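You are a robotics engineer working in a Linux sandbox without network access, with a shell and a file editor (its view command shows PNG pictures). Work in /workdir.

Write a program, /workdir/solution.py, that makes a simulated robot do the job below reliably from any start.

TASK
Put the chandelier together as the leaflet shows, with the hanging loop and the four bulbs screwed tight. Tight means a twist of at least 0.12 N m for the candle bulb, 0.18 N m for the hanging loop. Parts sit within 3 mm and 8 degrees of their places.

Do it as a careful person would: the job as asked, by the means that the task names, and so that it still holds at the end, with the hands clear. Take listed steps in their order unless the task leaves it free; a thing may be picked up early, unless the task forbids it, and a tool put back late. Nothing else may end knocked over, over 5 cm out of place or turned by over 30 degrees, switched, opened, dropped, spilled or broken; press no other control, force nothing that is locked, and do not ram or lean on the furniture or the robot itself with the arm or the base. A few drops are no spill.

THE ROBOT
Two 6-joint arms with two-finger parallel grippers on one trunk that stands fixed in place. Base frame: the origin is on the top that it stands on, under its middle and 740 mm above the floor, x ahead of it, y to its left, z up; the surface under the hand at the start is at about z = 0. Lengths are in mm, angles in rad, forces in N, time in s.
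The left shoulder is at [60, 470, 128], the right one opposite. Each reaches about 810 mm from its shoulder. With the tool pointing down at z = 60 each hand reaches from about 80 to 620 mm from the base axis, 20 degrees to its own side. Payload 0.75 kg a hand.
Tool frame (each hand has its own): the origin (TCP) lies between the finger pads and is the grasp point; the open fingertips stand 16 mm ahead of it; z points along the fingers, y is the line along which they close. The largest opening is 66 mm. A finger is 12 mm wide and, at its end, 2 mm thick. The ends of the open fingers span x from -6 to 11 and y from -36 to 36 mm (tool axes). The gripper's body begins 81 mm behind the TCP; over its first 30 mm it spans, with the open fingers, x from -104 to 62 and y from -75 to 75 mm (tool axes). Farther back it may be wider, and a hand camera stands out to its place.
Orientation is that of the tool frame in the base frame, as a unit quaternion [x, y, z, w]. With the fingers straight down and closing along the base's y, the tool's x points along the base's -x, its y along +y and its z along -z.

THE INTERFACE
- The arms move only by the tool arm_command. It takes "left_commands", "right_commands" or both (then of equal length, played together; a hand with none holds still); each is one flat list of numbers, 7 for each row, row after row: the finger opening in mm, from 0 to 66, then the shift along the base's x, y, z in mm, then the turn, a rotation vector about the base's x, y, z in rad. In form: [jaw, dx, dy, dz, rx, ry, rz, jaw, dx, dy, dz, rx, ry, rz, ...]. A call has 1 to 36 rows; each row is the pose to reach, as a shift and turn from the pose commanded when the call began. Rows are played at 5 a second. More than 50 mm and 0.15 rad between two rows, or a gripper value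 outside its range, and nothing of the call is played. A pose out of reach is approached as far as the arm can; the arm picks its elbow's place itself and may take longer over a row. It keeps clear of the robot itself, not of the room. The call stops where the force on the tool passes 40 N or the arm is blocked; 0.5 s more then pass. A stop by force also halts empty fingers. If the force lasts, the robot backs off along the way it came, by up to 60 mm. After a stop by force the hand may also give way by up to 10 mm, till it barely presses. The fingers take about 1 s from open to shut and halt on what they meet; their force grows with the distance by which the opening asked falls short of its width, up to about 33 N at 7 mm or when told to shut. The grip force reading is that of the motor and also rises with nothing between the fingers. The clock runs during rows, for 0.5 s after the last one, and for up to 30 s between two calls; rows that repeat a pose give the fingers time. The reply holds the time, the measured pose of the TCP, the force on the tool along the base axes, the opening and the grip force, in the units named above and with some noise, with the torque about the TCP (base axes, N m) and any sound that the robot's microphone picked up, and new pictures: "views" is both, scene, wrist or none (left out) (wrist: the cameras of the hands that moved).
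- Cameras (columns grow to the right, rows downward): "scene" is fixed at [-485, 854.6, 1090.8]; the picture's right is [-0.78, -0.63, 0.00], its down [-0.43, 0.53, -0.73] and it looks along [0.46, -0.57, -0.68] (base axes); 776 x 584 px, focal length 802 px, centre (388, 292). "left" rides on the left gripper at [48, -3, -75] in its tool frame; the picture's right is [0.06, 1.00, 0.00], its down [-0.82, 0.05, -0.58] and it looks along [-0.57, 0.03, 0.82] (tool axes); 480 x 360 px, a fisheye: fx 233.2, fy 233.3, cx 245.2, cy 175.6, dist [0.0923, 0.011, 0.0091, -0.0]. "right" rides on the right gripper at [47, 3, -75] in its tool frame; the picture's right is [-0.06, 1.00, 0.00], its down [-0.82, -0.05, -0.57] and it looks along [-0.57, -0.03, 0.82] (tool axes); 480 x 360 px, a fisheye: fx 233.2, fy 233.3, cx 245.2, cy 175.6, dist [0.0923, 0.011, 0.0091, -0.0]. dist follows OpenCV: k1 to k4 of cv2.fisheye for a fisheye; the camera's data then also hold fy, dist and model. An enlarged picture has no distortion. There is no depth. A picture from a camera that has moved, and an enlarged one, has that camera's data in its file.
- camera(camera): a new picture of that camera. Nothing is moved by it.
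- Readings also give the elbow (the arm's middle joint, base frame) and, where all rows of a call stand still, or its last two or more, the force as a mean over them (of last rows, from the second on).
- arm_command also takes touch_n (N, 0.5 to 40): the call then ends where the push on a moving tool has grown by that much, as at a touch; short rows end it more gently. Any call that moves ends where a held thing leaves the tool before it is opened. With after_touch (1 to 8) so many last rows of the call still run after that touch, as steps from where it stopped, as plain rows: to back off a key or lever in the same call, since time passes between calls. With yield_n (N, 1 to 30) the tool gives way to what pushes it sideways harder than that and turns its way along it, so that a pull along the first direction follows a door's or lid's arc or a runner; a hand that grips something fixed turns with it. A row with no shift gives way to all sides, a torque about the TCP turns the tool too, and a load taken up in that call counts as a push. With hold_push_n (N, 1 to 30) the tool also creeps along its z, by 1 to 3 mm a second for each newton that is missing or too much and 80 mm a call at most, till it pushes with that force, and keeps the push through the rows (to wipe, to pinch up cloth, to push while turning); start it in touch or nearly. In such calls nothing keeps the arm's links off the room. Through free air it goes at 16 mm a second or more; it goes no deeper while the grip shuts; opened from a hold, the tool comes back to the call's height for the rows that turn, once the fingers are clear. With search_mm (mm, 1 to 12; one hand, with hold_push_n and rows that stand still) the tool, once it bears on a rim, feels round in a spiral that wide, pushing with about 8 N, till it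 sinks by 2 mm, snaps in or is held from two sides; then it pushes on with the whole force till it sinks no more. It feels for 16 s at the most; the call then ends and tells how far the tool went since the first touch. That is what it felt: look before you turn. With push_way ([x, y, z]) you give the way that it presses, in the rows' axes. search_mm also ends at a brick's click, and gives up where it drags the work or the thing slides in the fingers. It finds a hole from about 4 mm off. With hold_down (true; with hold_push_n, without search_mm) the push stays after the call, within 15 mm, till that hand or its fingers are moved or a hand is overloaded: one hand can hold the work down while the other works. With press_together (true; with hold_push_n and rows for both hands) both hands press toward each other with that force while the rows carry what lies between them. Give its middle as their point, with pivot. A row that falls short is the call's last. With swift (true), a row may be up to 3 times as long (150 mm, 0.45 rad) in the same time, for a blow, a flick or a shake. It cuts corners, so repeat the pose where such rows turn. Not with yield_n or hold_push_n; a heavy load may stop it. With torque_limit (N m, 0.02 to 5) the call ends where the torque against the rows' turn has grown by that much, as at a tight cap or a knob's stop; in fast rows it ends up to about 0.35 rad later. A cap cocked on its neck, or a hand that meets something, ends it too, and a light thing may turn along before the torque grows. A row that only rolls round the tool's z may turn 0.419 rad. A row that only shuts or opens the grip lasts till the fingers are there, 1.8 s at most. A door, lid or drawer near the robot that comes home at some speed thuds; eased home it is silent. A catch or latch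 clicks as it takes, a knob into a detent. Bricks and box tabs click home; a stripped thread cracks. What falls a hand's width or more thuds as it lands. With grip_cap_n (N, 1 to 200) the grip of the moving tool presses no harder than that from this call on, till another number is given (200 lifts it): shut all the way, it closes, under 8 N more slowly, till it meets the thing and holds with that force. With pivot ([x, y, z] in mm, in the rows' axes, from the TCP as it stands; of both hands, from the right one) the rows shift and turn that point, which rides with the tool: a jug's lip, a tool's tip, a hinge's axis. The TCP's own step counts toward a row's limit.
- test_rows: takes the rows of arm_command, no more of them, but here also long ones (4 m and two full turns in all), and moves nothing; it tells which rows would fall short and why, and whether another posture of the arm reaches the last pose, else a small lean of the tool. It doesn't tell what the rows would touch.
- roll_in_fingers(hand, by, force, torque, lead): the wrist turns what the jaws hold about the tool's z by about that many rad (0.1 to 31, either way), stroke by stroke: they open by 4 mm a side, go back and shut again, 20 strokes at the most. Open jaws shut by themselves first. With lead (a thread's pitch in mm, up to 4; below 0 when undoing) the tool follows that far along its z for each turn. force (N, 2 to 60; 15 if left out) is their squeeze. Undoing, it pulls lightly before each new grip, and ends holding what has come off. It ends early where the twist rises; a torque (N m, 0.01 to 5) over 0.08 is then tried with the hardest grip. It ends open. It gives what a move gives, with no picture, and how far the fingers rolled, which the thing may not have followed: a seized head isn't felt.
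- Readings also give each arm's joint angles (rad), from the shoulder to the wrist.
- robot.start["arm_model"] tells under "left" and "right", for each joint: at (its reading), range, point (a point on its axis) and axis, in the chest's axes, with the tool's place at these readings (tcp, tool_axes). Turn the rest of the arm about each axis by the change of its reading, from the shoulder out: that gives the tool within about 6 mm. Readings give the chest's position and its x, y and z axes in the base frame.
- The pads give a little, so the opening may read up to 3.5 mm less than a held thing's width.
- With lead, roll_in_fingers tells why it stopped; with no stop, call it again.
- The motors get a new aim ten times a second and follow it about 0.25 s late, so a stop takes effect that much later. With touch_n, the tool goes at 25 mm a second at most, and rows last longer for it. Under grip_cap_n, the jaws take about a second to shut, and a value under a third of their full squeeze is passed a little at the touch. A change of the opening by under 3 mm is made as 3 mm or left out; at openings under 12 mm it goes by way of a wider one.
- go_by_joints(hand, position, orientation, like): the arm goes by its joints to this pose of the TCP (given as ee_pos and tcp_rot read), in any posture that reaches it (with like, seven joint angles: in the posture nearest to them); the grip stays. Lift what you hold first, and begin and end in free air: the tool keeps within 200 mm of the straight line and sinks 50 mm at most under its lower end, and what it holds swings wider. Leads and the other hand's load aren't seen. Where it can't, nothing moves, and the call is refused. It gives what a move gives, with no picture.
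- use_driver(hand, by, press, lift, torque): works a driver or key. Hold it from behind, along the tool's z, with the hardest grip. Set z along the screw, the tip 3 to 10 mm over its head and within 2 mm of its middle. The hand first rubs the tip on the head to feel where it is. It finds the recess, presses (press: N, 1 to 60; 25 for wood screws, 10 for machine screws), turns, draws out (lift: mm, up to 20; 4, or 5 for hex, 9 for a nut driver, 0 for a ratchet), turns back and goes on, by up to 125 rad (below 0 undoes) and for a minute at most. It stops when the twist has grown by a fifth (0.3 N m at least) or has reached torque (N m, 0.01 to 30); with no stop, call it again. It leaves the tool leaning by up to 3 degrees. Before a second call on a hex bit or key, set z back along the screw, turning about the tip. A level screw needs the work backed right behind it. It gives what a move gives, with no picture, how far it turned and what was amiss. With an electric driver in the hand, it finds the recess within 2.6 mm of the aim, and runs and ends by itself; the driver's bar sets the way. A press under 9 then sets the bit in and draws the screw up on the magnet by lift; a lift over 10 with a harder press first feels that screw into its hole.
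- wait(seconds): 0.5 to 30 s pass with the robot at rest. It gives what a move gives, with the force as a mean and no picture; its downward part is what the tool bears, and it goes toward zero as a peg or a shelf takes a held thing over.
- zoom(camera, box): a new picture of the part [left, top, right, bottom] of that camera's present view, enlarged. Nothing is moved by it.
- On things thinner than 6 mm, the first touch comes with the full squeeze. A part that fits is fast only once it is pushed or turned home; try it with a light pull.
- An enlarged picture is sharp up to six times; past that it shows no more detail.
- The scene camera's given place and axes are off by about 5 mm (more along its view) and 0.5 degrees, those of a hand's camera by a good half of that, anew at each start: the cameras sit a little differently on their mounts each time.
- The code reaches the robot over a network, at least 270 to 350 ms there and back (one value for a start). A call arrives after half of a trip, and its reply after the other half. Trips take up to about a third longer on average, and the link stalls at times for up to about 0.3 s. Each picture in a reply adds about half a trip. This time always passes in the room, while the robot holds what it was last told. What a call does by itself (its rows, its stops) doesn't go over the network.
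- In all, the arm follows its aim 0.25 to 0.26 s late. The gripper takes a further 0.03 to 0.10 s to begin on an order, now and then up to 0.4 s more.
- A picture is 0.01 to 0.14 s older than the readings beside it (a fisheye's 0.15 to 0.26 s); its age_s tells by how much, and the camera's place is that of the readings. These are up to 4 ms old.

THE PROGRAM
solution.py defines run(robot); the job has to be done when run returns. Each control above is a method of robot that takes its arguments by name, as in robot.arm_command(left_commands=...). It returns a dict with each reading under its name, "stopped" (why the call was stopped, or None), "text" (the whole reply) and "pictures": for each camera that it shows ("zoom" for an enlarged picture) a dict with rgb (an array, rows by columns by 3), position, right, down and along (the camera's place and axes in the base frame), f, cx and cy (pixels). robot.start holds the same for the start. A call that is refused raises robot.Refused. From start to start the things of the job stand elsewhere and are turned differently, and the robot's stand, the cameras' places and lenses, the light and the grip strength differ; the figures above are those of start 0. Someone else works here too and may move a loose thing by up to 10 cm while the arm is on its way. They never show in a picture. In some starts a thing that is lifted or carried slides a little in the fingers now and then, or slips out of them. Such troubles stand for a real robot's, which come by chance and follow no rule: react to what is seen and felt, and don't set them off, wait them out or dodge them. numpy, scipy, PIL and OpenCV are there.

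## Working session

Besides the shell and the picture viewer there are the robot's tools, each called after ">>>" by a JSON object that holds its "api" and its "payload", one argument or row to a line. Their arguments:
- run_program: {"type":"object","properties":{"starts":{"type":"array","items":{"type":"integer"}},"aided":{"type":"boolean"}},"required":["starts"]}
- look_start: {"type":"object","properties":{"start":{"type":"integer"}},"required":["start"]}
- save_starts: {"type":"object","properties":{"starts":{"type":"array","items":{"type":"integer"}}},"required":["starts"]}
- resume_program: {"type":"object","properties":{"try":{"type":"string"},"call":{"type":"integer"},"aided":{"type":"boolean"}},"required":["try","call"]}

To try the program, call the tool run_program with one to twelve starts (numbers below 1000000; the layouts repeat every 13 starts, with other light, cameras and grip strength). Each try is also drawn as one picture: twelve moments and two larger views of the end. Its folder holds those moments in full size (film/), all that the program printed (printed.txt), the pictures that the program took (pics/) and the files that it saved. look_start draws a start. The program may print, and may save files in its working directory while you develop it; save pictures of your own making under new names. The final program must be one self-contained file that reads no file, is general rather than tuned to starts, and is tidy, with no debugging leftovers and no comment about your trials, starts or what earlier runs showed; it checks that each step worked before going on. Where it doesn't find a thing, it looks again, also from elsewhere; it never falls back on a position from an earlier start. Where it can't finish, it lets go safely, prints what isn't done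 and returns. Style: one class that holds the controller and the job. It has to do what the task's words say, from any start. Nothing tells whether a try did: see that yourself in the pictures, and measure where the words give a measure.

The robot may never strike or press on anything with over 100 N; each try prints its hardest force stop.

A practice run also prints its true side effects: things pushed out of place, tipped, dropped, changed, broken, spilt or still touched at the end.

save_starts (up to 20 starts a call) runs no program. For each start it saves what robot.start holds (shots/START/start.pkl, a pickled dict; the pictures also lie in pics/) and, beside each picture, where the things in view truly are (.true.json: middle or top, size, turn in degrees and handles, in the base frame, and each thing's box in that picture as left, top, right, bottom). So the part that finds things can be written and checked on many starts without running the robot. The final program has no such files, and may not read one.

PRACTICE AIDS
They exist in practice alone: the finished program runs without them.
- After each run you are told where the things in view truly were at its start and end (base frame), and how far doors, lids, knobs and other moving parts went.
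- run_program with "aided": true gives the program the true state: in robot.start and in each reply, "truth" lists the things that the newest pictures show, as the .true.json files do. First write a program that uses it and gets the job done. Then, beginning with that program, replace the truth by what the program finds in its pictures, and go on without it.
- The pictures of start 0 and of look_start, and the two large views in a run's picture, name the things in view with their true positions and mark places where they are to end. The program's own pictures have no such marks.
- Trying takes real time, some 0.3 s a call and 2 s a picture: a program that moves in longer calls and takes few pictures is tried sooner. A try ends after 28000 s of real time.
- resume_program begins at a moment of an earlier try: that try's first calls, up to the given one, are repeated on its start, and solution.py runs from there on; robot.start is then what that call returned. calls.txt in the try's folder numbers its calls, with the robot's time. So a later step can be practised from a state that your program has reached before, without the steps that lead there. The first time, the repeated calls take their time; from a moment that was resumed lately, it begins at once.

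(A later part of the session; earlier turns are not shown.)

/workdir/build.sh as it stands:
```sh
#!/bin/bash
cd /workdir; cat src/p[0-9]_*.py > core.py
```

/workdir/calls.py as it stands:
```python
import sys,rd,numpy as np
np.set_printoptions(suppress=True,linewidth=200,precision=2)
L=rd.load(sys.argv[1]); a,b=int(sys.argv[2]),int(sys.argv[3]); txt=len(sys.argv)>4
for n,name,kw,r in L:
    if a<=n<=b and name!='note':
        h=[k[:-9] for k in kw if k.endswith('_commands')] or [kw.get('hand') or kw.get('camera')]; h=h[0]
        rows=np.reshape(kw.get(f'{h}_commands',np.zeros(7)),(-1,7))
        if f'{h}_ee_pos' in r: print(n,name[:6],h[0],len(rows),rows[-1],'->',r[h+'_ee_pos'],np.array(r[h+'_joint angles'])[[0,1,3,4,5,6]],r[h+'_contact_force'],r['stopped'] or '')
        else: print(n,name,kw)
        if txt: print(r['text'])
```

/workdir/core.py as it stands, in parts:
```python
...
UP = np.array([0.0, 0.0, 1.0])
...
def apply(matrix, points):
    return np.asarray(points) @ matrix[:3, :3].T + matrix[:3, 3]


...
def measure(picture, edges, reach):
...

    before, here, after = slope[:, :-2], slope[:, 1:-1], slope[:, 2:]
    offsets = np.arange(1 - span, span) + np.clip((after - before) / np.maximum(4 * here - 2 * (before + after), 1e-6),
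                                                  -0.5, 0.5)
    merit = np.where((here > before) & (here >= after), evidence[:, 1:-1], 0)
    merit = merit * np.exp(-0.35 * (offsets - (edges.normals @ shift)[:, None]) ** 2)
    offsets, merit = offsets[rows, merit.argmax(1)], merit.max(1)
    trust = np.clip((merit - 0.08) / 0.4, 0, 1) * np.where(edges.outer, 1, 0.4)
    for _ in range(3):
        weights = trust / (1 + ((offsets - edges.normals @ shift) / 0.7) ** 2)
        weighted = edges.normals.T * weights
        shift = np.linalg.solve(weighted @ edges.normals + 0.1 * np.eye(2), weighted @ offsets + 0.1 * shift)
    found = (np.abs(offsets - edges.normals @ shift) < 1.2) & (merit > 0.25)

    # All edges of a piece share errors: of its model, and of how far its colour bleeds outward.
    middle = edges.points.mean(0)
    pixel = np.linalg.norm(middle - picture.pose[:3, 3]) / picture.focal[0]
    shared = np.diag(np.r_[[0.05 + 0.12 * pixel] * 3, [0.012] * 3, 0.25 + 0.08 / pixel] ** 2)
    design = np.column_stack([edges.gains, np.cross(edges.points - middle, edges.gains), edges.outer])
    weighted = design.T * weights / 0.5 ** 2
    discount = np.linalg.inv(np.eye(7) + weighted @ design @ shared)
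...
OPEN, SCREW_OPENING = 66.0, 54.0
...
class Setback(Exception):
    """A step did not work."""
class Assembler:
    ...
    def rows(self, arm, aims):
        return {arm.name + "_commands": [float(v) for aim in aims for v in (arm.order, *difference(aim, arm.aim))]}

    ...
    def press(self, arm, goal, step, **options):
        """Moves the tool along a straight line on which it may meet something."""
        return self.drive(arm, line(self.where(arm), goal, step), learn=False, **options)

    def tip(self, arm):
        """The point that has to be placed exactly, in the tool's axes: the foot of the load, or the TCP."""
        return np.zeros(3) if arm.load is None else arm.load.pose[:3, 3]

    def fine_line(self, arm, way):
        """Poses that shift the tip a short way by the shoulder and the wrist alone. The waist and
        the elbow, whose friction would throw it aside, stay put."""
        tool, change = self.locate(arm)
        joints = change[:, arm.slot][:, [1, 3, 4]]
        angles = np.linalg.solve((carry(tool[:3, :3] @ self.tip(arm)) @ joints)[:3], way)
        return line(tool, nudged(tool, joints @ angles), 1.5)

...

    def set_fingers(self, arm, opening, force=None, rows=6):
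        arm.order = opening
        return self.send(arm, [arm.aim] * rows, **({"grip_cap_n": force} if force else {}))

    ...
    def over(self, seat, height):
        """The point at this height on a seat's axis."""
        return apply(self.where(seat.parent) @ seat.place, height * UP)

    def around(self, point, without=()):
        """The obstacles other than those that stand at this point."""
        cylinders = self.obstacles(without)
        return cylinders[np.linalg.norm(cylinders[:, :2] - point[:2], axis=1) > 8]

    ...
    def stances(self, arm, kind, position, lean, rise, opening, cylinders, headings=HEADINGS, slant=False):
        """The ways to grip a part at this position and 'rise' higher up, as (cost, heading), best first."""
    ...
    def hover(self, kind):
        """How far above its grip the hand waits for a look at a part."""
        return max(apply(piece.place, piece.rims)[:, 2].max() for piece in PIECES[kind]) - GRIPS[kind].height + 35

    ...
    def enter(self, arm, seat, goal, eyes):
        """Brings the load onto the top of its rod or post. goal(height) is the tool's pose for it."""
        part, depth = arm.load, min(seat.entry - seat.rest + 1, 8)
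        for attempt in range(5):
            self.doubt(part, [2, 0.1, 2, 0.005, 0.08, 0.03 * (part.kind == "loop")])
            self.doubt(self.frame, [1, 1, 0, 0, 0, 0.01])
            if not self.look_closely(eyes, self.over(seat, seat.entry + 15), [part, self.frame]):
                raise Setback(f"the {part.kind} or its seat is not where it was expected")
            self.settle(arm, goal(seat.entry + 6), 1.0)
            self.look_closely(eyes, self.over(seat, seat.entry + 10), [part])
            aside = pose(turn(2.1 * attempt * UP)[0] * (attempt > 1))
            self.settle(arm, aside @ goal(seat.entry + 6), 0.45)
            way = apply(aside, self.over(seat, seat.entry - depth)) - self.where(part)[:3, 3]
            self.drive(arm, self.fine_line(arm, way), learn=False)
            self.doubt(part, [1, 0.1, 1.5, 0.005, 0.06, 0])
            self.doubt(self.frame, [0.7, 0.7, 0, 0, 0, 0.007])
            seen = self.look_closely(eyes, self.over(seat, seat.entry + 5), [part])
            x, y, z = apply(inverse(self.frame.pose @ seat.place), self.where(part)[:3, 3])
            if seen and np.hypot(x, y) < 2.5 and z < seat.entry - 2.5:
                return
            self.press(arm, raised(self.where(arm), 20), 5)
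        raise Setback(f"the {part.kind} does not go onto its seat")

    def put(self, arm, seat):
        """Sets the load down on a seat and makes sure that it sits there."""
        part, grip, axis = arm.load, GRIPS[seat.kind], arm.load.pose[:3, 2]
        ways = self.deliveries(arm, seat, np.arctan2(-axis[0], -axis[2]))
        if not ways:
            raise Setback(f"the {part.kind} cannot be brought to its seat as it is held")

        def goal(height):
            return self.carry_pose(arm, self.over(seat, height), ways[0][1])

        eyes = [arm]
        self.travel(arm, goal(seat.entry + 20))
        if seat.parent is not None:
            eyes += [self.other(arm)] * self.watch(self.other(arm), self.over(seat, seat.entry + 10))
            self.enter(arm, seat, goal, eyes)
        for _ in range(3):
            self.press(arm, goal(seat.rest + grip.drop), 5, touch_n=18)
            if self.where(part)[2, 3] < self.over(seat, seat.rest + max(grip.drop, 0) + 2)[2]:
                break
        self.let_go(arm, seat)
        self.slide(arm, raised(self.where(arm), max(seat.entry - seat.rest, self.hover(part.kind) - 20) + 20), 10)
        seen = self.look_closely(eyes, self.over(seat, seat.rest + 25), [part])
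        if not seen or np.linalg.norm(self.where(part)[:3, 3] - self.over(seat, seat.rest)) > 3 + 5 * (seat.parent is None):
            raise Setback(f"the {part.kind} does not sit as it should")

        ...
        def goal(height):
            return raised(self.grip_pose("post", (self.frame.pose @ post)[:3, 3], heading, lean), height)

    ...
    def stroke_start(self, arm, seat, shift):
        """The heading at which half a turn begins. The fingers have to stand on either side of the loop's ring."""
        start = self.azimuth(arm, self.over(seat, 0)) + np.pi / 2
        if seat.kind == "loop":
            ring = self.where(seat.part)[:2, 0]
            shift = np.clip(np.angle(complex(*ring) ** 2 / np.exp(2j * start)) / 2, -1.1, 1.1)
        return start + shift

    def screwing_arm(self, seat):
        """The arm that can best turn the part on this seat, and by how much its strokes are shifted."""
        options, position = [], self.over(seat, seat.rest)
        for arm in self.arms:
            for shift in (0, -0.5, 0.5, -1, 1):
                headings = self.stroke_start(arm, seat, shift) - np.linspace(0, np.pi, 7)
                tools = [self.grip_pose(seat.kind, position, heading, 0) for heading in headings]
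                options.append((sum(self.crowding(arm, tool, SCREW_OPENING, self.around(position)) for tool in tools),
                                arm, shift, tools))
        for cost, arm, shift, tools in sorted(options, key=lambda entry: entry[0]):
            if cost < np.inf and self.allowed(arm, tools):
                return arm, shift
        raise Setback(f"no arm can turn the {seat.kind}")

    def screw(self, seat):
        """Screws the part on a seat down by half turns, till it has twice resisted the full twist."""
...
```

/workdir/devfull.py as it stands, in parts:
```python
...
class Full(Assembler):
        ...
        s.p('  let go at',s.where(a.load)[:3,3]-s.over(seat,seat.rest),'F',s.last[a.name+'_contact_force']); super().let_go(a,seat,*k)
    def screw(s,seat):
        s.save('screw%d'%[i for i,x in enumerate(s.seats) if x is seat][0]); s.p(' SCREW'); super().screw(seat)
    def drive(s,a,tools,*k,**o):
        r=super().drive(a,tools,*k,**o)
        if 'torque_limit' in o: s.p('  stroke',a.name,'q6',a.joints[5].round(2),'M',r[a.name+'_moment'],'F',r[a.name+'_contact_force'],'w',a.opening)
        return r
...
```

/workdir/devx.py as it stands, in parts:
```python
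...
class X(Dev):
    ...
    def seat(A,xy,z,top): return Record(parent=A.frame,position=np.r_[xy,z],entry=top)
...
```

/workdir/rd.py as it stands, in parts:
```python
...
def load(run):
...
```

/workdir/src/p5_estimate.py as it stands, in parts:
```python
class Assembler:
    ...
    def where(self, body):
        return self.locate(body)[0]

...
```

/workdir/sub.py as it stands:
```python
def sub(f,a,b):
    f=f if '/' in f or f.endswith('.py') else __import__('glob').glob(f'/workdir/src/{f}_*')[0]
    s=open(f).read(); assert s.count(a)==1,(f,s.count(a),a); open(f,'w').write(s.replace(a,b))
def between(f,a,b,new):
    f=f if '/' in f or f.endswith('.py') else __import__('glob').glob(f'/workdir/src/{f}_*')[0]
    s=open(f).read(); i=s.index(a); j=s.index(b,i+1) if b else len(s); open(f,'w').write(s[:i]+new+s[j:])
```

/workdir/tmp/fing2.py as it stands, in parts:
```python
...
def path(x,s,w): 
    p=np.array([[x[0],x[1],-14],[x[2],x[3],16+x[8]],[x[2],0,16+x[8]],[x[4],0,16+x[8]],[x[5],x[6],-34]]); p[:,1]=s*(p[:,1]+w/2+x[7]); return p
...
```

```bash
cd /workdir; sed -n '/SURVEY/,$p' runs/027_start1/dev.txt | grep -v " pic " | cut -c1-210 | head -90; sed -n '/SURVEY/,$p' runs/027_start7/dev.txt | cut -c1-210 | head -16
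```

```text
[36] SURVEY frame [180.8  29.6] -0.1 leaflet [336.  40.] [('bulb', [264.0, -366.0]), ('bulb', [264.0, -234.0]), ('bulb', [266.0, -300.0]), ('bulb', [266.0, -168.0]), ('vase', [38.0, -186.0]), ('dish', [170.0, 3
[36] STEP 0 vase t 115.2 cpu 22
[37]  pick vase right [  38. -186.] lean 0.3 hd 60 cost 0.4
[41]    settle 2 n 1 err [-0.8  0.1  0.2] 0.005
[43]    settle 1.5 n 1 err [ 0.9 -1.   0.1] 0.007
[45]    settle 0.8 n 1 err [-0.4  0.3  0. ] 0.012
[48]  picked held [ 3.3  0.2 10.7] lean 0.30 w 54.4 f 22.4
[51]   watch True left [118.8 193.5 118.5]
[53]    look True vase at [  3.8  -1.6 168.4] tilt [-0.2  0.7] held [ 3.5  0.1 10.6] lean 0.30 w 54.4 f 22.3 frame [180.   28.6] -0.2 F [-1.8, -0.9, -1.9]
[56]    settle 1.0 n 3 err [ 0.7 -0.7 -1. ] 0.004
[58]    look True vase at [  0.5  -0.2 156.3] tilt [-0.4 -0.1] held [ 3.5  0.1 10.6] lean 0.30 w 54.4 f 22.3 frame [180.   28.7] -0.2 F [-0.2, -1.7, -4.4]
[60]    settle 0.45 n 2 err [-0.   0.2  0.4] 0.008
[63]    look True vase at [  0.5  -0.  149.1] tilt [-0.2  0.8] held [ 3.3  0.1 10.7] lean 0.30 w 54.4 f 22.5 frame [180.   28.6] -0.2 F [-1.1, -8.6, -4.1]
[66]    look True vase at [  2.    1.2 170.1] tilt [-0.6  1.1] held [ 3.7  0.  10.6] lean 0.31 w 54.4 f 22.5 frame [180.   28.6] -0.2 F [1.3, 7.4, 1.1]
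[68]    settle 1.0 n 2 err [ 0.4 -0.1  0.7] 0.007
[70]    look True vase at [  0.1  -0.1 157.6] tilt [-0.4  0.1] held [ 3.6  0.  10.6] lean 0.31 w 54.4 f 22.7 frame [179.9  28.6] -0.2 F [1.1, 0.5, -2.9]
[70]    settle 0.45 n 0 err [ 0.1 -0.1  0.9] 0.009
[73]    look True vase at [ -0.2  -0.4 147.3] tilt [0.1 1.2] held [ 3.5  0.  10.5] lean 0.30 w 54.4 f 22.6 frame [180.   28.7] -0.2 F [0.0, 0.1, -1.0]
[73]   entered
[76]   let go at [-0.5  0.8  5.8] F [-0.8, -2.2, -1.9]
[80]    look True vase at [-0.6 -0.2 41.7] tilt [-0.1  0.1]  frame [180.3  29.1] -0.1 F [1.3, 3.4, -1.2]
[80] STEP 1 bead t 219.8 cpu 25
[81]  pick bead right [  97.9 -288.2] lean 0.3 hd 340 cost 0.66
[86]    settle 2 n 1 err [ 0.2 -0.  -0.8] 0.005
[88]    settle 1.5 n 1 err [ 0.1 -0.7 -0.6] 0.006
[89]    settle 0.8 n 0 err [ 0.3 -0.6 -0.4] 0.007
[92]  picked held [ 2.3 -0.   6.5] lean 0.30 w 33.8 f 22.4
[96]   watch True left [118.6 192.3 117.5]
[98]    look True bead at [ -0.8  -2.4 175.3] tilt [-0.   0.1] held [ 2.4 -0.   6.5] lean 0.30 w 33.8 f 22.9 frame [180.   29.1] -0.2 F [-1.5, -5.5, -3.5]
[100]    settle 1.0 n 2 err [-0.2  0.1  0.3] 0.003
[102]    look True bead at [ -0.1   0.3 157.1] tilt [-0.1 -0.2] held [ 2.4 -0.   6.5] lean 0.30 w 33.8 f 22.8 frame [180.   29.1] -0.1 F [-0.2, -0.6, 0.2]
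[102]    settle 0.45 n 0 err [-0.1  0.3  0.4] 0.004
[105]    look True bead at [  0.9   0.7 142.6] tilt [0.2 1.7] held [2.2 0.  6.7] lean 0.31 w 33.8 f 22.7 frame [179.9  29.1] -0.1 F [0.1, 4.3, 1.2]
[105]   entered
[106]   let go at [-0.1  0.1 -0.4] F [-0.4, -2.7, -2.6]
[110]    look True bead at [ -0.1  -0.3 109.5] tilt [ 0.  -0.3]  frame [180.1  29. ] -0.2 F [-0.7, -5.4, -3.0]
[110] STEP 2 loop t 278.4 cpu 28
[111]  pick loop right [   0.9 -271. ] lean 0.3 hd 211 cost 0.41
[116]    settle 2 n 1 err [ 0.   0.  -0.6] 0.007
[118]    settle 1.5 n 1 err [-0.4 -1.5 -0.5] 0.007
[123]    settle 0.8 n 4 err [-0.2  0.5 -0.9] 0.004
[126]  picked held [ 0.2 -0.   9.3] lean 0.29 w 25.0 f 33.1
[130]   watch True left [119.6 193.2 117.1]
[132]    look True loop at [ -0.6  -1.8 172. ] tilt [0.2 0.2] held [ 0.3 -0.   9.2] lean 0.30 w 25.0 f 32.7 frame [180.1  29.2] -0.2 F [-1.6, -5.5, -4.1]
[134]    settle 1.0 n 2 err [-0.6 -0.6 -0.3] 0.010
[136]    look True loop at [ -0.4   0.1 156.6] tilt [0.4 0.3] held [ 0.2 -0.   9.3] lean 0.30 w 25.0 f 33.3 frame [180.   29.1] -0.2 F [-1.6, -5.5, -3.1]
[136]    settle 0.45 n 0 err [-0.4  0.1 -0.1] 0.009
[139]    look True loop at [  0.   -0.6 144.9] tilt [ 0. -0.] held [0.5 0.1 9.2] lean 0.26 w 25.0 f 33.2 frame [179.9  29.5] -0.1 F [-2.2, -6.7, -3.7]
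[139]   entered
[140]   let go at [-0.  -0.8 -0.8] F [-0.7, -3.9, -0.5]
[144]    look True loop at [  0.1  -0.4 145. ] tilt [-0.  -0.3]  frame [180.2  29.4] -0.3 F [-1.5, -4.4, -3.6]
[144]  SCREW
[150]   park right
[154]    look True  frame [180.2  29.4] -0.3 F [-1.5, 2.2, -0.9]
[155]    settle 2 n 1 err [ 0.6 -0.2  0.3] 0.003
[157]    settle 0.8 n 1 err [-0.3  0.7  0.3] 0.008
[158] SETBACK the right arm cannot reach [180.  30. 246.]
[163]  SCREW
[171]    look True  frame [180.2  29.4] -0.3 F [-0.7, 0.6, -0.6]
[172]    settle 2 n 1 err [-0.7  0.9 -0.2] 0.006
[174]    settle 0.8 n 1 err [ 0.3  0.4 -0.7] 0.007
[175] SETBACK the right arm cannot reach [180.  30. 246.]
[180]  SCREW
[188]    look True  frame [180.2  29.5] -0.3 F [-0.9, 1.8, -0.7]
[189]    settle 2 n 1 err [-1.   0.1  0.1] 0.003
[191]    settle 0.8 n 1 err [ 0.8 -0.2 -0.3] 0.006
[192] SETBACK the right arm cannot reach [180.  30. 246.]
[197]  SCREW
[205]    look True  frame [180.2  29.5] -0.3 F [-1.5, 1.5, -0.4]
[206]    settle 2 n 1 err [-0.2  0.9 -1.3] 0.004
[208]    settle 0.8 n 1 err [0.6 0.1 0.3] 0.006
[209] SETBACK the right arm cannot reach [180.  30. 246.]
[214]  SCREW
[222]    look True  frame [180.2  29.5] -0.3 F [2.5, -2.8, 1.7]
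[223]    settle 2 n 1 err [-1.   1.4 -0.4] 0.002
[224]    settle 0.8 n 0 err [ 0.6 -0.1  0.3] 0.001
[225] SETBACK the right arm cannot reach [180.  30. 246.]
[230]  SCREW
[238]    look True  frame [180.2  29.4] -0.3 F [-2.9, 2.2, -0.1]
[239]    settle 2 n 1 err [-0.1  0.   0.4] 0.003
[240]    settle 0.8 n 0 err [ 0.7 -0.3 -0.8] 0.004
[241] SETBACK the right arm cannot reach [180.  30. 246.]
[246]   park left
[247]   park right
[248] END t 522.5 cpu 33 pics 64
[36] SURVEY frame [187.3  29. ] -0.3 leaflet [352.  74.] [('bulb', [270.0, -302.0]), ('bulb', [272.0, -366.0]), ('bulb', [270.0, -232.0]), ('bulb', [272.0, -168.0]), ('vase', [60.0, -164.0]), ('dish', [168.0, 3
[36] STEP 0 vase t 113.8 cpu 22
[37]  pick vase right [  60. -164.] lean 0.3 hd 20 cost 0.45
[39]     pic 17 r frame:0.85 bulb:1.00 bulb:0.66 vase:0.00 sleeve:0.80 sleeve:0.88 sleeve:0.95 sleeve:0.93
[40]     pic 18 r frame:0.60 bulb:0.60 vase:0.00 sleeve:0.92 sleeve:0.89 sleeve:0.95
[40] SETBACK the vase is not where it was expected
[45]  search ['vase']
[47]     pic 19 r frame:0.87 loop:0.69 bead:0.90 sleeve:0.95 sleeve:0.94 sleeve:0.96
[49]     pic 20 r frame:0.83 bulb:0.87 bulb:0.86 bulb:0.83 dish:0.77 dish:0.81 dish:0.78 dish:0.78 bead:0.89 collar:0.91 collar:0.90 collar:0.81 sleeve:0.91 sleeve:0.96
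[51]     pic 21 r frame:0.88 bulb:0.84 bulb:0.81 loop:0.58 bead:0.97 collar:0.91 collar:0.91 sleeve:0.89 sleeve:0.89 sleeve:0.87 sleeve:0.84
[51]  searched, missing []
[52]  pick vase right [  -8. -148.] lean 0.3 hd 100 cost 0.33
[54]     pic 22 r frame:0.83 vase:0.83 dish:0.52 dish:0.86 dish:0.00 dish:0.13 sleeve:0.85 sleeve:0.95
[55]     pic 23 r vase:0.62
[56]    settle 2 n 1 err [-0.7  0.7  0.6] 0.005
[59]    settle 1.5 n 2 err [-0.5 -0.3 -1.5] 0.005
```

```bash
cd /workdir && python calls.py /workdir/runs/027_start1 53 80 | grep -v zoom | cut -c1-200; for s in 4 7; do grep -A3 "settle 0.45\|let go" runs/027_start$s/dev.txt | grep "look\|let go\|settle 0.45" | cut -c1-170; done
```

```text
54 arm_co r 5 [  0.    -2.81   1.52 -10.95   0.01   0.     0.01] -> [182.9, 37.1, 188.0] [ 1.32  0.36  1.24  0.04  1.23 -0.28] [-2.0, -3.5, -4.5] 
55 arm_co r 5 [ 0.   -0.05  0.28  1.05  0.01 -0.    0.  ] -> [183.6, 38.4, 188.8] [ 1.32  0.36  1.24  0.04  1.23 -0.28] [0.3, 1.2, -3.2] 
56 arm_co r 4 [ 0.   -0.3  -0.24 -0.56 -0.    0.    0.  ] -> [183.7, 37.4, 188.8] [ 1.32  0.36  1.24  0.04  1.23 -0.28] [-0.2, -1.7, -4.4] 
59 arm_co r 4 [ 0.   -0.38  0.27  0.25 -0.   -0.    0.  ] -> [183.3, 37.2, 189.5] [ 1.32  0.36  1.24  0.04  1.23 -0.28] [-0.5, -3.4, -4.8] 
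60 arm_co r 4 [ 0.   -0.1   0.22  0.21  0.    0.   -0.  ] -> [182.9, 38.1, 189.9] [ 1.32  0.36  1.24  0.04  1.23 -0.28] [-0.8, -2.3, -4.7] 
61 arm_co r 13 [  0.     0.37   1.39 -14.54  -0.03   0.01   0.  ] -> [183.5, 38.0, 181.5] [ 1.32  0.38  1.24  0.04  1.24 -0.28] [-1.1, -8.6, -4.1] 
64 arm_co r 8 [ 0.    0.32 -1.61 26.63  0.01 -0.01 -0.  ] -> [184.8, 39.5, 203.0] [ 1.32  0.38  1.17  0.03  1.3  -0.28] [1.3, 7.4, 1.1] 
67 arm_co r 5 [  0.    -0.74   0.13 -11.86   0.02   0.    -0.  ] -> [183.0, 40.0, 190.9] [ 1.32  0.36  1.24  0.04  1.22 -0.28] [2.3, 10.1, 0.6] 
68 arm_co r 5 [ 0.   -0.22 -1.03  0.4  -0.01 -0.    0.  ] -> [183.0, 37.7, 190.5] [ 1.32  0.36  1.24  0.04  1.23 -0.28] [1.1, 0.5, -2.9] 
71 arm_co r 13 [  0.     0.35   1.47 -15.55  -0.03   0.01   0.  ] -> [182.7, 38.2, 179.9] [ 1.32  0.38  1.24  0.04  1.24 -0.28] [0.0, 0.1, -1.0] 
74 arm_co r 24 [   0.     -0.53    2.26 -100.27    0.03    0.      0.01] -> [181.7, 37.2, 80.2] [ 1.32  0.43  1.5   0.06  0.9  -0.32] [0.0, 0.6, -0.8] 
75 arm_co r 4 [ 0.  0.  0.  0. -0.  0.  0.] -> [181.4, 37.3, 80.1] [ 1.32  0.43  1.5   0.06  0.9  -0.32] [-1.7, -5.1, -1.9] 
76 arm_co r 4 [ 0.  0.  0.  0. -0.  0. -0.] -> [181.3, 37.9, 80.2] [ 1.32  0.43  1.5   0.07  0.9  -0.32] [-0.8, -2.2, -1.9] 
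77 arm_co r 6 [62.4  0.   0.   0.   0.   0.   0. ] -> [181.9, 38.5, 80.4] [ 1.32  0.43  1.5   0.06  0.89 -0.32] [0.4, 1.1, 0.0] 
78 arm_co r 16 [ 62.4    0.54  -3.48 134.41   0.01  -0.    -0.02] -> [183.2, 39.7, 211.8] [ 1.32  0.36  1.18  0.04  1.28 -0.28] [1.3, 3.4, -1.2] 
[61]    settle 0.45 n 0 err [-0.2 -0.  -0.8] 0.013
[64]    look True vase at [  0.3  -0.3 148.6] tilt [ 0.6 -0.2] held [2.2 0.1 9.5] lean 0.28 w 55.1 f 22.3 frame [185.9  28.3] -0.9 F [0.7, 0.8, -1.5]
[78]    settle 0.45 n 7 err [ 0.1  1.1 -1. ] 0.002
[81]    look True vase at [  0.4  -0.9 145.4] tilt [0.2 1. ] held [2.5 0.2 9.3] lean 0.26 w 55.1 f 22.8 frame [186.   28.7] -0.9 F [-0.2, -1.7, -2.3]
[82]   let go at [0.2 1.3 2.5] F [2.2, 7.9, 1.1]
[86]    look True vase at [ 0.1  0.1 41.6] tilt [-0.   0.4]  frame [186.2  29.5] -0.8 F [0.4, -1.1, -2.0]
[111]    settle 0.45 n 2 err [ 0.4 -0.   1. ] 0.006
[114]    look True bead at [ -0.1  -0.4 142.5] tilt [0.5 1.5] held [ 1.6 -0.   7. ] lean 0.30 w 33.3 f 22.7 frame [186.1  29.4] -0.7 F [0.2, -0.2, -1.7]
[115]   let go at [0.3 0.6 2.4] F [-0.2, 0.7, 1.1]
[119]    look True bead at [  0.3   0.5 109.4] tilt [ 0.  -0.1]  frame [186.2  29.3] -0.7 F [-1.3, -2.8, -2.1]
[143]    settle 0.45 n 3 err [-0.4 -0.   0.3] 0.005
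[146]    look True loop at [  0.2   0.2 145.8] tilt [-0.6  1.2] held [ 0.1 -0.2 10. ] lean -0.33 w 25.2 f 29.2 frame [186.8  29.1] -0.7 F [0.9, 1.7, 0.2]
[147]   let go at [ 0.8  0.2 -0.8] F [0.5, 3.8, 0.1]
[151]    look True loop at [  0.1  -0.3 144.5] tilt [-0.4  0.9]  frame [186.7  29. ] -0.7 F [-0.4, -7.3, -4.1]
[74]    settle 0.45 n 3 err [ 0.1  0.2 -0.3] 0.008
[77]    look True vase at [ -0.2   0.1 147.3] tilt [-0.1  1.2] held [ 1.6 -0.   8.5] lean 0.31 w 53.9 f 20.5 frame [186.6  28.8] -0.2 F [-0.1, -0.1, -2.2]
[80]   let go at [-0.4  0.5  4.9] F [0.3, 1.3, -0.8]
[84]    look True vase at [-0.1  0.1 41.7] tilt [0.1 0.5]  frame [186.7  28.7] -0.2 F [0.7, 2.0, 0.1]
[106]    settle 0.45 n 0 err [0.2 0.2 0.6] 0.002
[109]    look True bead at [  0.4   0.3 143.7] tilt [1.  4.4] held [ 2.5 -0.   8. ] lean 0.35 w 33.7 f 21.3 frame [186.5  28.6] -0.2 F [-1.6, -6.1, -1.9]
[110]   let go at [0.7 1.7 0.5] F [-0.2, 0.8, -1.1]
[114]    look True bead at [  0.1   0.3 109.5] tilt [-0.  -0.4]  frame [186.7  28.4] -0.2 F [0.8, 2.9, -0.7]
[143]    settle 0.45 n 7 err [ 0.7  0.3 -0.4] 0.003
[146]    look True loop at [ -0.4  -1.2 147.6] tilt [0.6 1.9] held [0.3 0.1 9.5] lean -0.40 w 25.2 f 21.7 frame [186.6  28.5] -0.2 F [-0.2, -1.9, -2.0]
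[147]   let go at [-0.4 -0.3 -0.6] F [2.9, 7.1, 1.0]
[151]    look True loop at [  0.   -0.3 144.7] tilt [-0.2  0.1]  frame [186.6  28.6] -0.2 F [-0.2, -1.4, -2.0]
```

```bash
cd /workdir && cat > jq.py <<'EOF'
import sys,rd,numpy as np
np.set_printoptions(suppress=True,linewidth=200,precision=1)
L=rd.load('/workdir/runs/'+sys.argv[1]); a,b=int(sys.argv[2]),int(sys.argv[3]); prev={}
for n,name,kw,r in L:
    if name=='arm_command':
        h=[k[:-9] for k in kw if k.endswith('_commands')][0]; rows=np.reshape(kw[h+'_commands'],(-1,7))*[1,1,1,1,1000,1000,1000]; q=np.array(r[h+'_joint angles'])[[0,1,3,4,5,6]]; p=np.array(r[h+'_ee_pos'])
        if a<=n<=b: print(n,h[0],len(rows),'push',rows[-2,1:],'end',rows[-1,1:],'dq',(q-prev[h][0])*1000,'dp',p-prev[h][1],r[h+'_contact_force'])
        prev[h]=q,p
EOF
python jq.py 027_start4 67 82; python jq.py 027_start7 135 147
```

```text
68 r 5 push [ -2.4   1.7 -18.7 -27.5  -8.6  -4.4] end [ -0.1   1.3 -11.4 -12.2 -11.6  -4.9] dq [  9.   4.  19. -17. -24.   6.] dp [-0.4  1.3 -7.4] [0.5, 1.6, -0.9]
69 r 4 push [  0.9   0.2 -10.4 -19.1   1.8  -1.1] end [ 0.4  0.4 -2.2 -2.7  0.4 -1. ] dq [ 0.  1.  7.  0. -9.  0.] dp [-0.3  0.3 -2.9] [-0.2, 0.9, -1.3]
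72 r 4 push [ 0.7 -0.3  0.6  1.8 -5.6  1. ] end [ 0.2 -0.2  0.7  2.6 -2.7  1. ] dq [ 0.  0.  0.  0. -2.  0.] dp [0.3 0.4 0.2] [1.4, 7.9, 0.3]
73 r 4 push [ 0.7 -0.5  0.  -2.2 -4.  -0.2] end [ 0.2 -0.2  0.1 -0.7 -1.3 -0.2] dq [ 0. -1.  0. -4.  5.  0.] dp [ 0.5 -1.1 -0.4] [-1.4, -2.5, -3.5]
74 r 4 push [-0.5  0.7 -0.   3.   2.9 -0.2] end [-0.   0.4 -0.1  1.6  0.4 -0.2] dq [ 0.  0. -2.  2.  0.  0.] dp [-0.2  0.   0.2] [-1.5, -4.7, -4.0]
75 r 4 push [ 0.2  0.5  0.2  2.6 -0.4 -0.3] end [ 0.1  0.3  0.2  1.3  0.  -0.2] dq [ 0.  0. -2.  0.  4.  0.] dp [0.1 0.  0.8] [-2.3, -8.0, -5.7]
76 r 5 push [  0.5   2.   -8.7 -13.3   4.2  -0.3] end [ 0.1  0.6 -2.1 -3.5  1.5 -0.1] dq [ 0. 10. -2. -2. -5.  0.] dp [ 0.6  1.6 -4.4] [0.2, 0.3, -1.5]
77 r 5 push [-1.2 -1.6  7.   9.9  0.4  0.7] end [-0.3 -0.4  0.9 -0.   0.4  0.4] dq [ 0. -2.  0.  4. -2.  0.] dp [-0.7  0.4  0.8] [1.9, 6.1, -0.6]
78 r 4 push [ 0.3 -1.2 -0.8 -7.  -1.7  0.5] end [ 0.1 -0.5 -0.6 -3.5 -0.4  0.2] dq [ 0.  0.  0. -2.  0.  0.] dp [ 0.2 -0.1  0. ] [2.6, 8.2, 0.0]
79 r 12 push [  0.8   0.9 -19.8 -44.8   9.5   0.9] end [  0.3   0.8 -13.2 -29.3   7.5   0.6] dq [ 0. 19.  2. -4. 10.  0.] dp [  0.5  -1.2 -11. ] [-0.2, -1.7, -2.3]
82 r 24 push [   0.8    1.5 -108.4    2.6   -3.1   -7.8] end [   1.5    2.8 -100.4   16.    -7.3  -12.1] dq [   1.   63.  246.   11. -328.  -21.] dp [   0.4    2.1 -100.5] [2.2, 7.9, 1.1]
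137 r 4 push [ 0.9  0.  -0.5  0.9 -5.2 -0.8] end [ 0.3 -0.1 -0.5  0.3 -2.2 -0.6] dq [ 0.  0.  0. -1. -3.  0.] dp [0.8 0.3 0. ] [1.4, 1.4, -0.6]
138 r 4 push [-0.2 -0.6  0.  -3.8  0.9  0.9] end [-0.1 -0.3  0.1 -2.3  0.3  0.5] dq [0. 0. 0. 0. 0. 0.] dp [ 0.  -0.1 -0.1] [1.5, 2.4, 0.1]
139 r 4 push [-0.3 -0.7 -0.2 -3.4  1.   0.9] end [-0.1 -0.3 -0.1 -1.3  0.2  0.3] dq [ 0.  0. -1.  0. 12.  0.] dp [-0.6 -2.2 -0.4] [-3.1, -5.6, -2.4]
140 r 4 push [ 1.1 -1.9  1.6 24.5 -2.3  0.1] end [ 0.1  0.4  0.6 23.5 -3.7  1.5] dq [ -3.  -3.  26.   7. -37. -15.] dp [ 0.6  1.6 -5. ] [0.8, 3.5, -1.1]
141 r 4 push [-0.4 -0.8  7.9 13.8 -3.5 -3.6] end [-0.2 -0.3  2.9  5.1 -1.2 -1. ] dq [ 0. -7.  0. -4.  0.  7.] dp [ 0.6 -0.5  3.4] [-0.1, -1.3, -3.5]
142 r 5 push [-1.2 -0.4  6.7 13.4  2.  -2.6] end [-0.5  0.   1.2  2.6  3.  -2.4] dq [ 0. -3.  0.  7. -5. -2.] dp [-0.9  1.3  2.1] [2.1, 6.2, -0.6]
143 r 4 push [ 0.3 -0.8 -0.3 -4.  -2.5  2.1] end [-0.1 -0.6 -0.1 -2.6 -0.5  1.7] dq [ 0.  0.  0. -5.  4.  0.] dp [ 0.5 -0.7 -0.1] [1.7, 4.1, -0.1]
144 r 11 push [ -0.3   1.  -17.2 -35.1  15.4   1.2] end [ -0.    0.6 -11.7 -24.7   9.7   1.1] dq [ 0. 15.  2.  2.  7.  0.] dp [-0.8 -1.  -8.7] [-0.2, -1.9, -2.0]
147 r 4 push [ -1.4  -2.7   2.4  40.4 -11.9   6.7] end [ -0.4  -0.8  -0.2  36.4 -11.7   5.4] dq [  0. -22.  50.  10. -60. -19.] dp [-0.5 -0.3 -2.6] [2.9, 7.1, 1.0]
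```

```bash
cd /workdir && cat > tmp/e.py <<'EOF'
import sys; sys.path.insert(0,'/workdir')
from sub import *
sub('p6','''    def set_fingers(''','''    def sink(self, arm, point, enough):
        """Lowers the tip toward a point, till it is less than 'enough' above it. Where friction
        keeps it short, a little more is asked for."""
        for extra in (0, 2.5, 5):
            way = point - apply(self.where(arm), self.tip(arm))
            if way[2] > -enough:
                break
            self.drive(arm, self.fine_line(arm, way - extra * UP), learn=False)

    def set_fingers(''')
sub('p8','''            way = apply(aside, self.over(seat, seat.entry - depth)) - self.where(part)[:3, 3]
            self.drive(arm, self.fine_line(arm, way), learn=False)
''','''            self.sink(arm, apply(aside, self.over(seat, seat.entry - depth)), depth - 4)
''')
sub('p8','goal(seat.entry + 6), 0.45)','goal(seat.entry + 6), 0.6)')
sub('p8','''        for _ in range(3):
            self.press(arm, goal(seat.rest + grip.drop), 5, touch_n=18)
            if self.where(part)[2, 3] < self.over(seat, seat.rest + max(grip.drop, 0) + 2)[2]:
                break
''','''        self.press(arm, goal(seat.rest + grip.drop), 5, touch_n=18)
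        if self.where(part)[2, 3] > self.over(seat, seat.rest + grip.drop + 10)[2]:
            raise Setback(f"the {part.kind} sticks on its way down")
        self.sink(arm, self.over(seat, seat.rest + grip.drop), 2)
''')
between('p8','    def screwing_arm(','    def screw(','''    def screwing_arm(self, seat):
        """The arm that can best turn the part on this seat, and by how much its strokes are shifted."""
        options, position = [], self.over(seat, seat.rest)
        for arm in self.arms:
            for shift in (0, -0.5, 0.5, -1, 1):
                headings = self.stroke_start(arm, seat, shift) - np.linspace(0, np.pi, 7)
                ways = self.stances(arm, seat.kind, position, 0, self.hover(seat.kind), SCREW_OPENING,
                                    self.around(position), headings)
                if len(ways) == len(headings):
                    options.append((sum(cost for cost, _ in ways), arm, shift))
        if not options:
            raise Setback(f"no arm can turn the {seat.kind}")
        return min(options, key=lambda entry: entry[0])[1:]

''')
EOF
python tmp/e.py; ./build.sh; python tmp/plan0.py 1 | tr '|' '\n' | grep scr
```

```text
lo r 0.3 c0.4 w250 scr l0
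bu r 0.6 c1.3 w250 scr l0
bu r 0.5 c0.8 w250 scr l0
bu r 0.0 c0.1 w320 scr r0
bu r 0.15 c0.0 w320 scr r0
```

>>> {"api": "run_program", "payload": {
  "starts": [1,4,7,10],
  "aided": true
}}

```text
start 1: the program ran to its end; ended at 930 s after 331 calls; force stops 0; side effects: none; picture: runs/028_start1/film.png
truly, at the start (base frame, mm): drip dish middle [42.0, 186.0, 9.0], turned -96.0 degrees; candle collar middle [231.0, 196.0, 8.0], turned -91.0 degrees; candle sleeve middle [144.0, -113.0, 25.0], turned -72.0 degrees; drip dish middle [47.0, 288.0, 9.0], turned -87.0 degrees; candle collar middle [258.0, 275.0, 8.0], turned -93.0 degrees; candle sleeve middle [220.0, -194.0, 25.0], turned -55.0 degrees; drip dish middle [171.0, 212.0, 9.0], turned -88.0 degrees; candle collar middle [279.0, 348.0, 8.0], turned -101.0 degrees; candle sleeve middle [168.0, -262.0, 25.0], turned -64.0 degrees; drip dish middle [174.0, 316.0, 9.0], turned -82.0 degrees; candle collar middle [220.0, 409.0, 8.0], turned -79.0 degrees; candle sleeve middle [156.0, -346.0, 25.0], turned -64.0 degrees; center vase middle [44.0, -185.0, 34.0], turned -112.0 degrees; neck bead middle [103.0, -287.0, 14.0], turned -111.0 degrees; candle bulb middle [270.0, -166.0, 50.0], turned -90.0 degrees; candle bulb middle [270.0, -232.0, 50.0], turned -90.0 degrees
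truly, at the end (base frame, mm): drip dish middle [42.0, 186.0, 9.0], turned -96.0 degrees; candle collar middle [231.0, 196.0, 8.0], turned -91.0 degrees; candle sleeve middle [144.0, -113.0, 25.0], turned -72.0 degrees; drip dish middle [47.0, 288.0, 9.0], turned -87.0 degrees; candle collar middle [258.0, 275.0, 8.0], turned -93.0 degrees; candle sleeve middle [220.0, -194.0, 25.0], turned -55.0 degrees; drip dish middle [171.0, 212.0, 9.0], turned -88.0 degrees; candle collar middle [279.0, 348.0, 8.0], turned -101.0 degrees; candle sleeve middle [168.0, -262.0, 25.0], turned -64.0 degrees; drip dish middle [174.0, 316.0, 9.0], turned -82.0 degrees; candle collar middle [220.0, 409.0, 8.0], turned -79.0 degrees; candle sleeve middle [156.0, -346.0, 25.0], turned -64.0 degrees; center vase middle [184.0, 30.0, 76.0], turned -81.0 degrees; neck bead middle [185.0, 29.0, 124.0], turned -17.0 degrees; candle bulb middle [270.0, -166.0, 50.0], turned -90.0 degrees; candle bulb middle [270.0, -232.0, 50.0], turned -90.0 degrees
Setback: the loop is no longer on its seat.
Setback: the loop is no longer on its seat.
Setback: the loop is no longer on its seat.
Setback: the loop is no longer on its seat.
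Setback: the loop is no longer on its seat.
Setback: the loop is no longer on its seat.
Giving up: the loop could not be fitted.
Not done: loop, dish, dish, dish, dish, collar, collar, collar, collar, sleeve, sleeve, sleeve, sleeve, bulb, bulb, bulb, bulb.

start 4: the program ran to its end; ended at 2581 s after 1018 calls; force stops 0; side effects: none; picture: runs/028_start4/film.png
truly, at the start (base frame, mm): drip dish middle [56.0, 216.0, 9.0], turned -76.0 degrees; candle collar middle [274.0, 168.0, 8.0], turned -90.0 degrees; candle sleeve middle [79.0, -137.0, 25.0], turned -122.0 degrees; drip dish middle [81.0, 316.0, 9.0], turned -65.0 degrees; candle collar middle [270.0, 289.0, 8.0], turned -90.0 degrees; candle sleeve middle [260.0, -111.0, 25.0], turned -62.0 degrees; drip dish middle [183.0, 201.0, 9.0], turned -81.0 degrees; candle collar middle [285.0, 349.0, 8.0], turned -96.0 degrees; drip dish middle [203.0, 311.0, 9.0], turned -80.0 degrees; candle collar middle [312.0, 454.0, 8.0], turned -63.0 degrees; candle sleeve middle [178.0, -400.0, 25.0], turned -60.0 degrees; center vase middle [8.0, -121.0, 34.0], turned -119.0 degrees; neck bead middle [8.0, -273.0, 14.0], turned -72.0 degrees; candle bulb middle [270.0, -166.0, 50.0], turned -90.0 degrees; candle bulb middle [270.0, -232.0, 50.0], turned -90.0 degrees; candle bulb middle [270.0, -298.0, 50.0], turned -90.0 degrees
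truly, at the end (base frame, mm): drip dish middle [104.0, 126.0, 51.0], turned -39.0 degrees; candle collar middle [266.0, -65.0, 53.0], turned -70.0 degrees; candle sleeve middle [281.0, 111.0, 86.0], turned -113.0 degrees; drip dish middle [266.0, -64.0, 51.0], turned 144.0 degrees; candle collar middle [104.0, 125.0, 53.0], turned -93.0 degrees; candle sleeve middle [266.0, -64.0, 86.0], turned -73.0 degrees; drip dish middle [281.0, 111.0, 51.0], turned 36.0 degrees; candle collar middle [90.0, -50.0, 53.0], turned 156.0 degrees; candle sleeve middle [105.0, 127.0, 86.0], turned 150.0 degrees; drip dish middle [90.0, -50.0, 51.0], turned -53.0 degrees; candle collar middle [281.0, 112.0, 53.0], turned -39.0 degrees; candle sleeve middle [90.0, -49.0, 86.0], turned -102.0 degrees; center vase middle [186.0, 31.0, 76.0], turned -74.0 degrees; neck bead middle [185.0, 30.0, 124.0], turned 5.0 degrees; candle bulb middle [266.0, -65.0, 142.0], turned -85.0 degrees; candle bulb middle [90.0, -50.0, 142.0], turned -69.0 degrees
Setback: the dish is not where it was expected.
The chandelier is put together.

start 7: the program ran to its end; ended at 925 s after 331 calls; force stops 0; side effects: none; picture: runs/028_start7/film.png
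truly, at the start (base frame, mm): drip dish middle [19.0, 218.0, 9.0], turned -80.0 degrees; candle collar middle [306.0, 172.0, 8.0], turned -81.0 degrees; candle sleeve middle [124.0, -172.0, 25.0], turned -76.0 degrees; drip dish middle [14.0, 326.0, 9.0], turned -69.0 degrees; candle collar middle [243.0, 278.0, 8.0], turned -60.0 degrees; candle sleeve middle [187.0, -106.0, 25.0], turned -102.0 degrees; drip dish middle [137.0, 228.0, 9.0], turned -84.0 degrees; candle collar middle [314.0, 349.0, 8.0], turned -116.0 degrees; candle sleeve middle [105.0, -242.0, 25.0], turned -89.0 degrees; drip dish middle [166.0, 347.0, 9.0], turned -89.0 degrees; candle collar middle [190.0, 432.0, 8.0], turned -128.0 degrees; candle sleeve middle [189.0, -355.0, 25.0], turned -118.0 degrees; center vase middle [60.0, -166.0, 34.0], turned -86.0 degrees; neck bead middle [11.0, -246.0, 14.0], turned -59.0 degrees; candle bulb middle [270.0, -166.0, 50.0], turned -90.0 degrees; candle bulb middle [270.0, -232.0, 50.0], turned -90.0 degrees
truly, at the end (base frame, mm): drip dish middle [19.0, 218.0, 9.0], turned -80.0 degrees; candle collar middle [306.0, 172.0, 8.0], turned -81.0 degrees; candle sleeve middle [124.0, -172.0, 25.0], turned -76.0 degrees; drip dish middle [14.0, 326.0, 9.0], turned -69.0 degrees; candle collar middle [243.0, 278.0, 8.0], turned -60.0 degrees; candle sleeve middle [187.0, -106.0, 25.0], turned -102.0 degrees; drip dish middle [137.0, 228.0, 9.0], turned -84.0 degrees; candle collar middle [314.0, 349.0, 8.0], turned -116.0 degrees; candle sleeve middle [105.0, -242.0, 25.0], turned -89.0 degrees; drip dish middle [166.0, 347.0, 9.0], turned -89.0 degrees; candle collar middle [190.0, 432.0, 8.0], turned -128.0 degrees; candle sleeve middle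 [189.0, -355.0, 25.0], turned -118.0 degrees; center vase middle [185.0, 30.0, 76.0], turned -17.0 degrees; neck bead middle [185.0, 28.0, 124.0], turned 1.0 degrees; candle bulb middle [270.0, -166.0, 50.0], turned -90.0 degrees; candle bulb middle [270.0, -232.0, 50.0], turned -90.0 degrees
Setback: the loop is no longer on its seat.
Setback: the fingers did not shut on the loop.
Setback: the fingers did not shut on the loop.
Setback: the loop is no longer on its seat.
Setback: the loop is no longer on its seat.
Setback: the fingers did not shut on the loop.
Giving up: the loop could not be fitted.
Not done: loop, dish, dish, dish, dish, collar, collar, collar, collar, sleeve, sleeve, sleeve, sleeve, bulb, bulb, bulb, bulb.

start 10: the program ran to its end; ended at 882 s after 316 calls; force stops 0; side effects: none; picture: runs/028_start10/film.png
truly, at the start (base frame, mm): drip dish middle [45.0, 194.0, 9.0], turned -121.0 degrees; candle collar middle [298.0, 184.0, 8.0], turned -111.0 degrees; candle sleeve middle [215.0, -147.0, 25.0], turned -90.0 degrees; drip dish middle [77.0, 281.0, 9.0], turned -84.0 degrees; candle collar middle [365.0, 278.0, 8.0], turned -89.0 degrees; candle sleeve middle [169.0, -142.0, 25.0], turned -59.0 degrees; drip dish middle [171.0, 214.0, 9.0], turned -88.0 degrees; candle collar middle [263.0, 278.0, 8.0], turned -96.0 degrees; candle sleeve middle [203.0, -211.0, 25.0], turned -78.0 degrees; drip dish middle [171.0, 368.0, 9.0], turned -62.0 degrees; candle collar middle [246.0, 369.0, 8.0], turned -67.0 degrees; candle sleeve middle [130.0, -284.0, 25.0], turned -126.0 degrees; center vase middle [100.0, -149.0, 34.0], turned -83.0 degrees; neck bead middle [73.0, -218.0, 14.0], turned -71.0 degrees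; candle bulb middle [270.0, -166.0, 50.0], turned -90.0 degrees; candle bulb middle [270.0, -232.0, 50.0], turned -90.0 degrees
truly, at the end (base frame, mm): drip dish middle [45.0, 194.0, 9.0], turned -121.0 degrees; candle collar middle [298.0, 184.0, 8.0], turned -111.0 degrees; candle sleeve middle [215.0, -147.0, 25.0], turned -90.0 degrees; drip dish middle [77.0, 281.0, 9.0], turned -84.0 degrees; candle collar middle [365.0, 278.0, 8.0], turned -89.0 degrees; candle sleeve middle [169.0, -142.0, 25.0], turned -59.0 degrees; drip dish middle [171.0, 214.0, 9.0], turned -88.0 degrees; candle collar middle [263.0, 278.0, 8.0], turned -96.0 degrees; candle sleeve middle [203.0, -211.0, 25.0], turned -78.0 degrees; drip dish middle [171.0, 368.0, 9.0], turned -62.0 degrees; candle collar middle [246.0, 369.0, 8.0], turned -67.0 degrees; candle sleeve middle [130.0, -284.0, 25.0], turned -126.0 degrees; center vase middle [186.0, 30.0, 76.0], turned -42.0 degrees; neck bead middle [185.0, 31.0, 124.0], turned -135.0 degrees; candle bulb middle [270.0, -166.0, 50.0], turned -90.0 degrees; candle bulb middle [270.0, -232.0, 50.0], turned -90.0 degrees
Setback: the loop is no longer on its seat.
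Setback: the loop is no longer on its seat.
Setback: the loop is no longer on its seat.
Setback: the loop is no longer on its seat.
Setback: the loop is no longer on its seat.
Setback: the loop is no longer on its seat.
Giving up: the loop could not be fitted.
Not done: loop, dish, dish, dish, dish, collar, collar, collar, collar, sleeve, sleeve, sleeve, sleeve, bulb, bulb, bulb, bulb.
```

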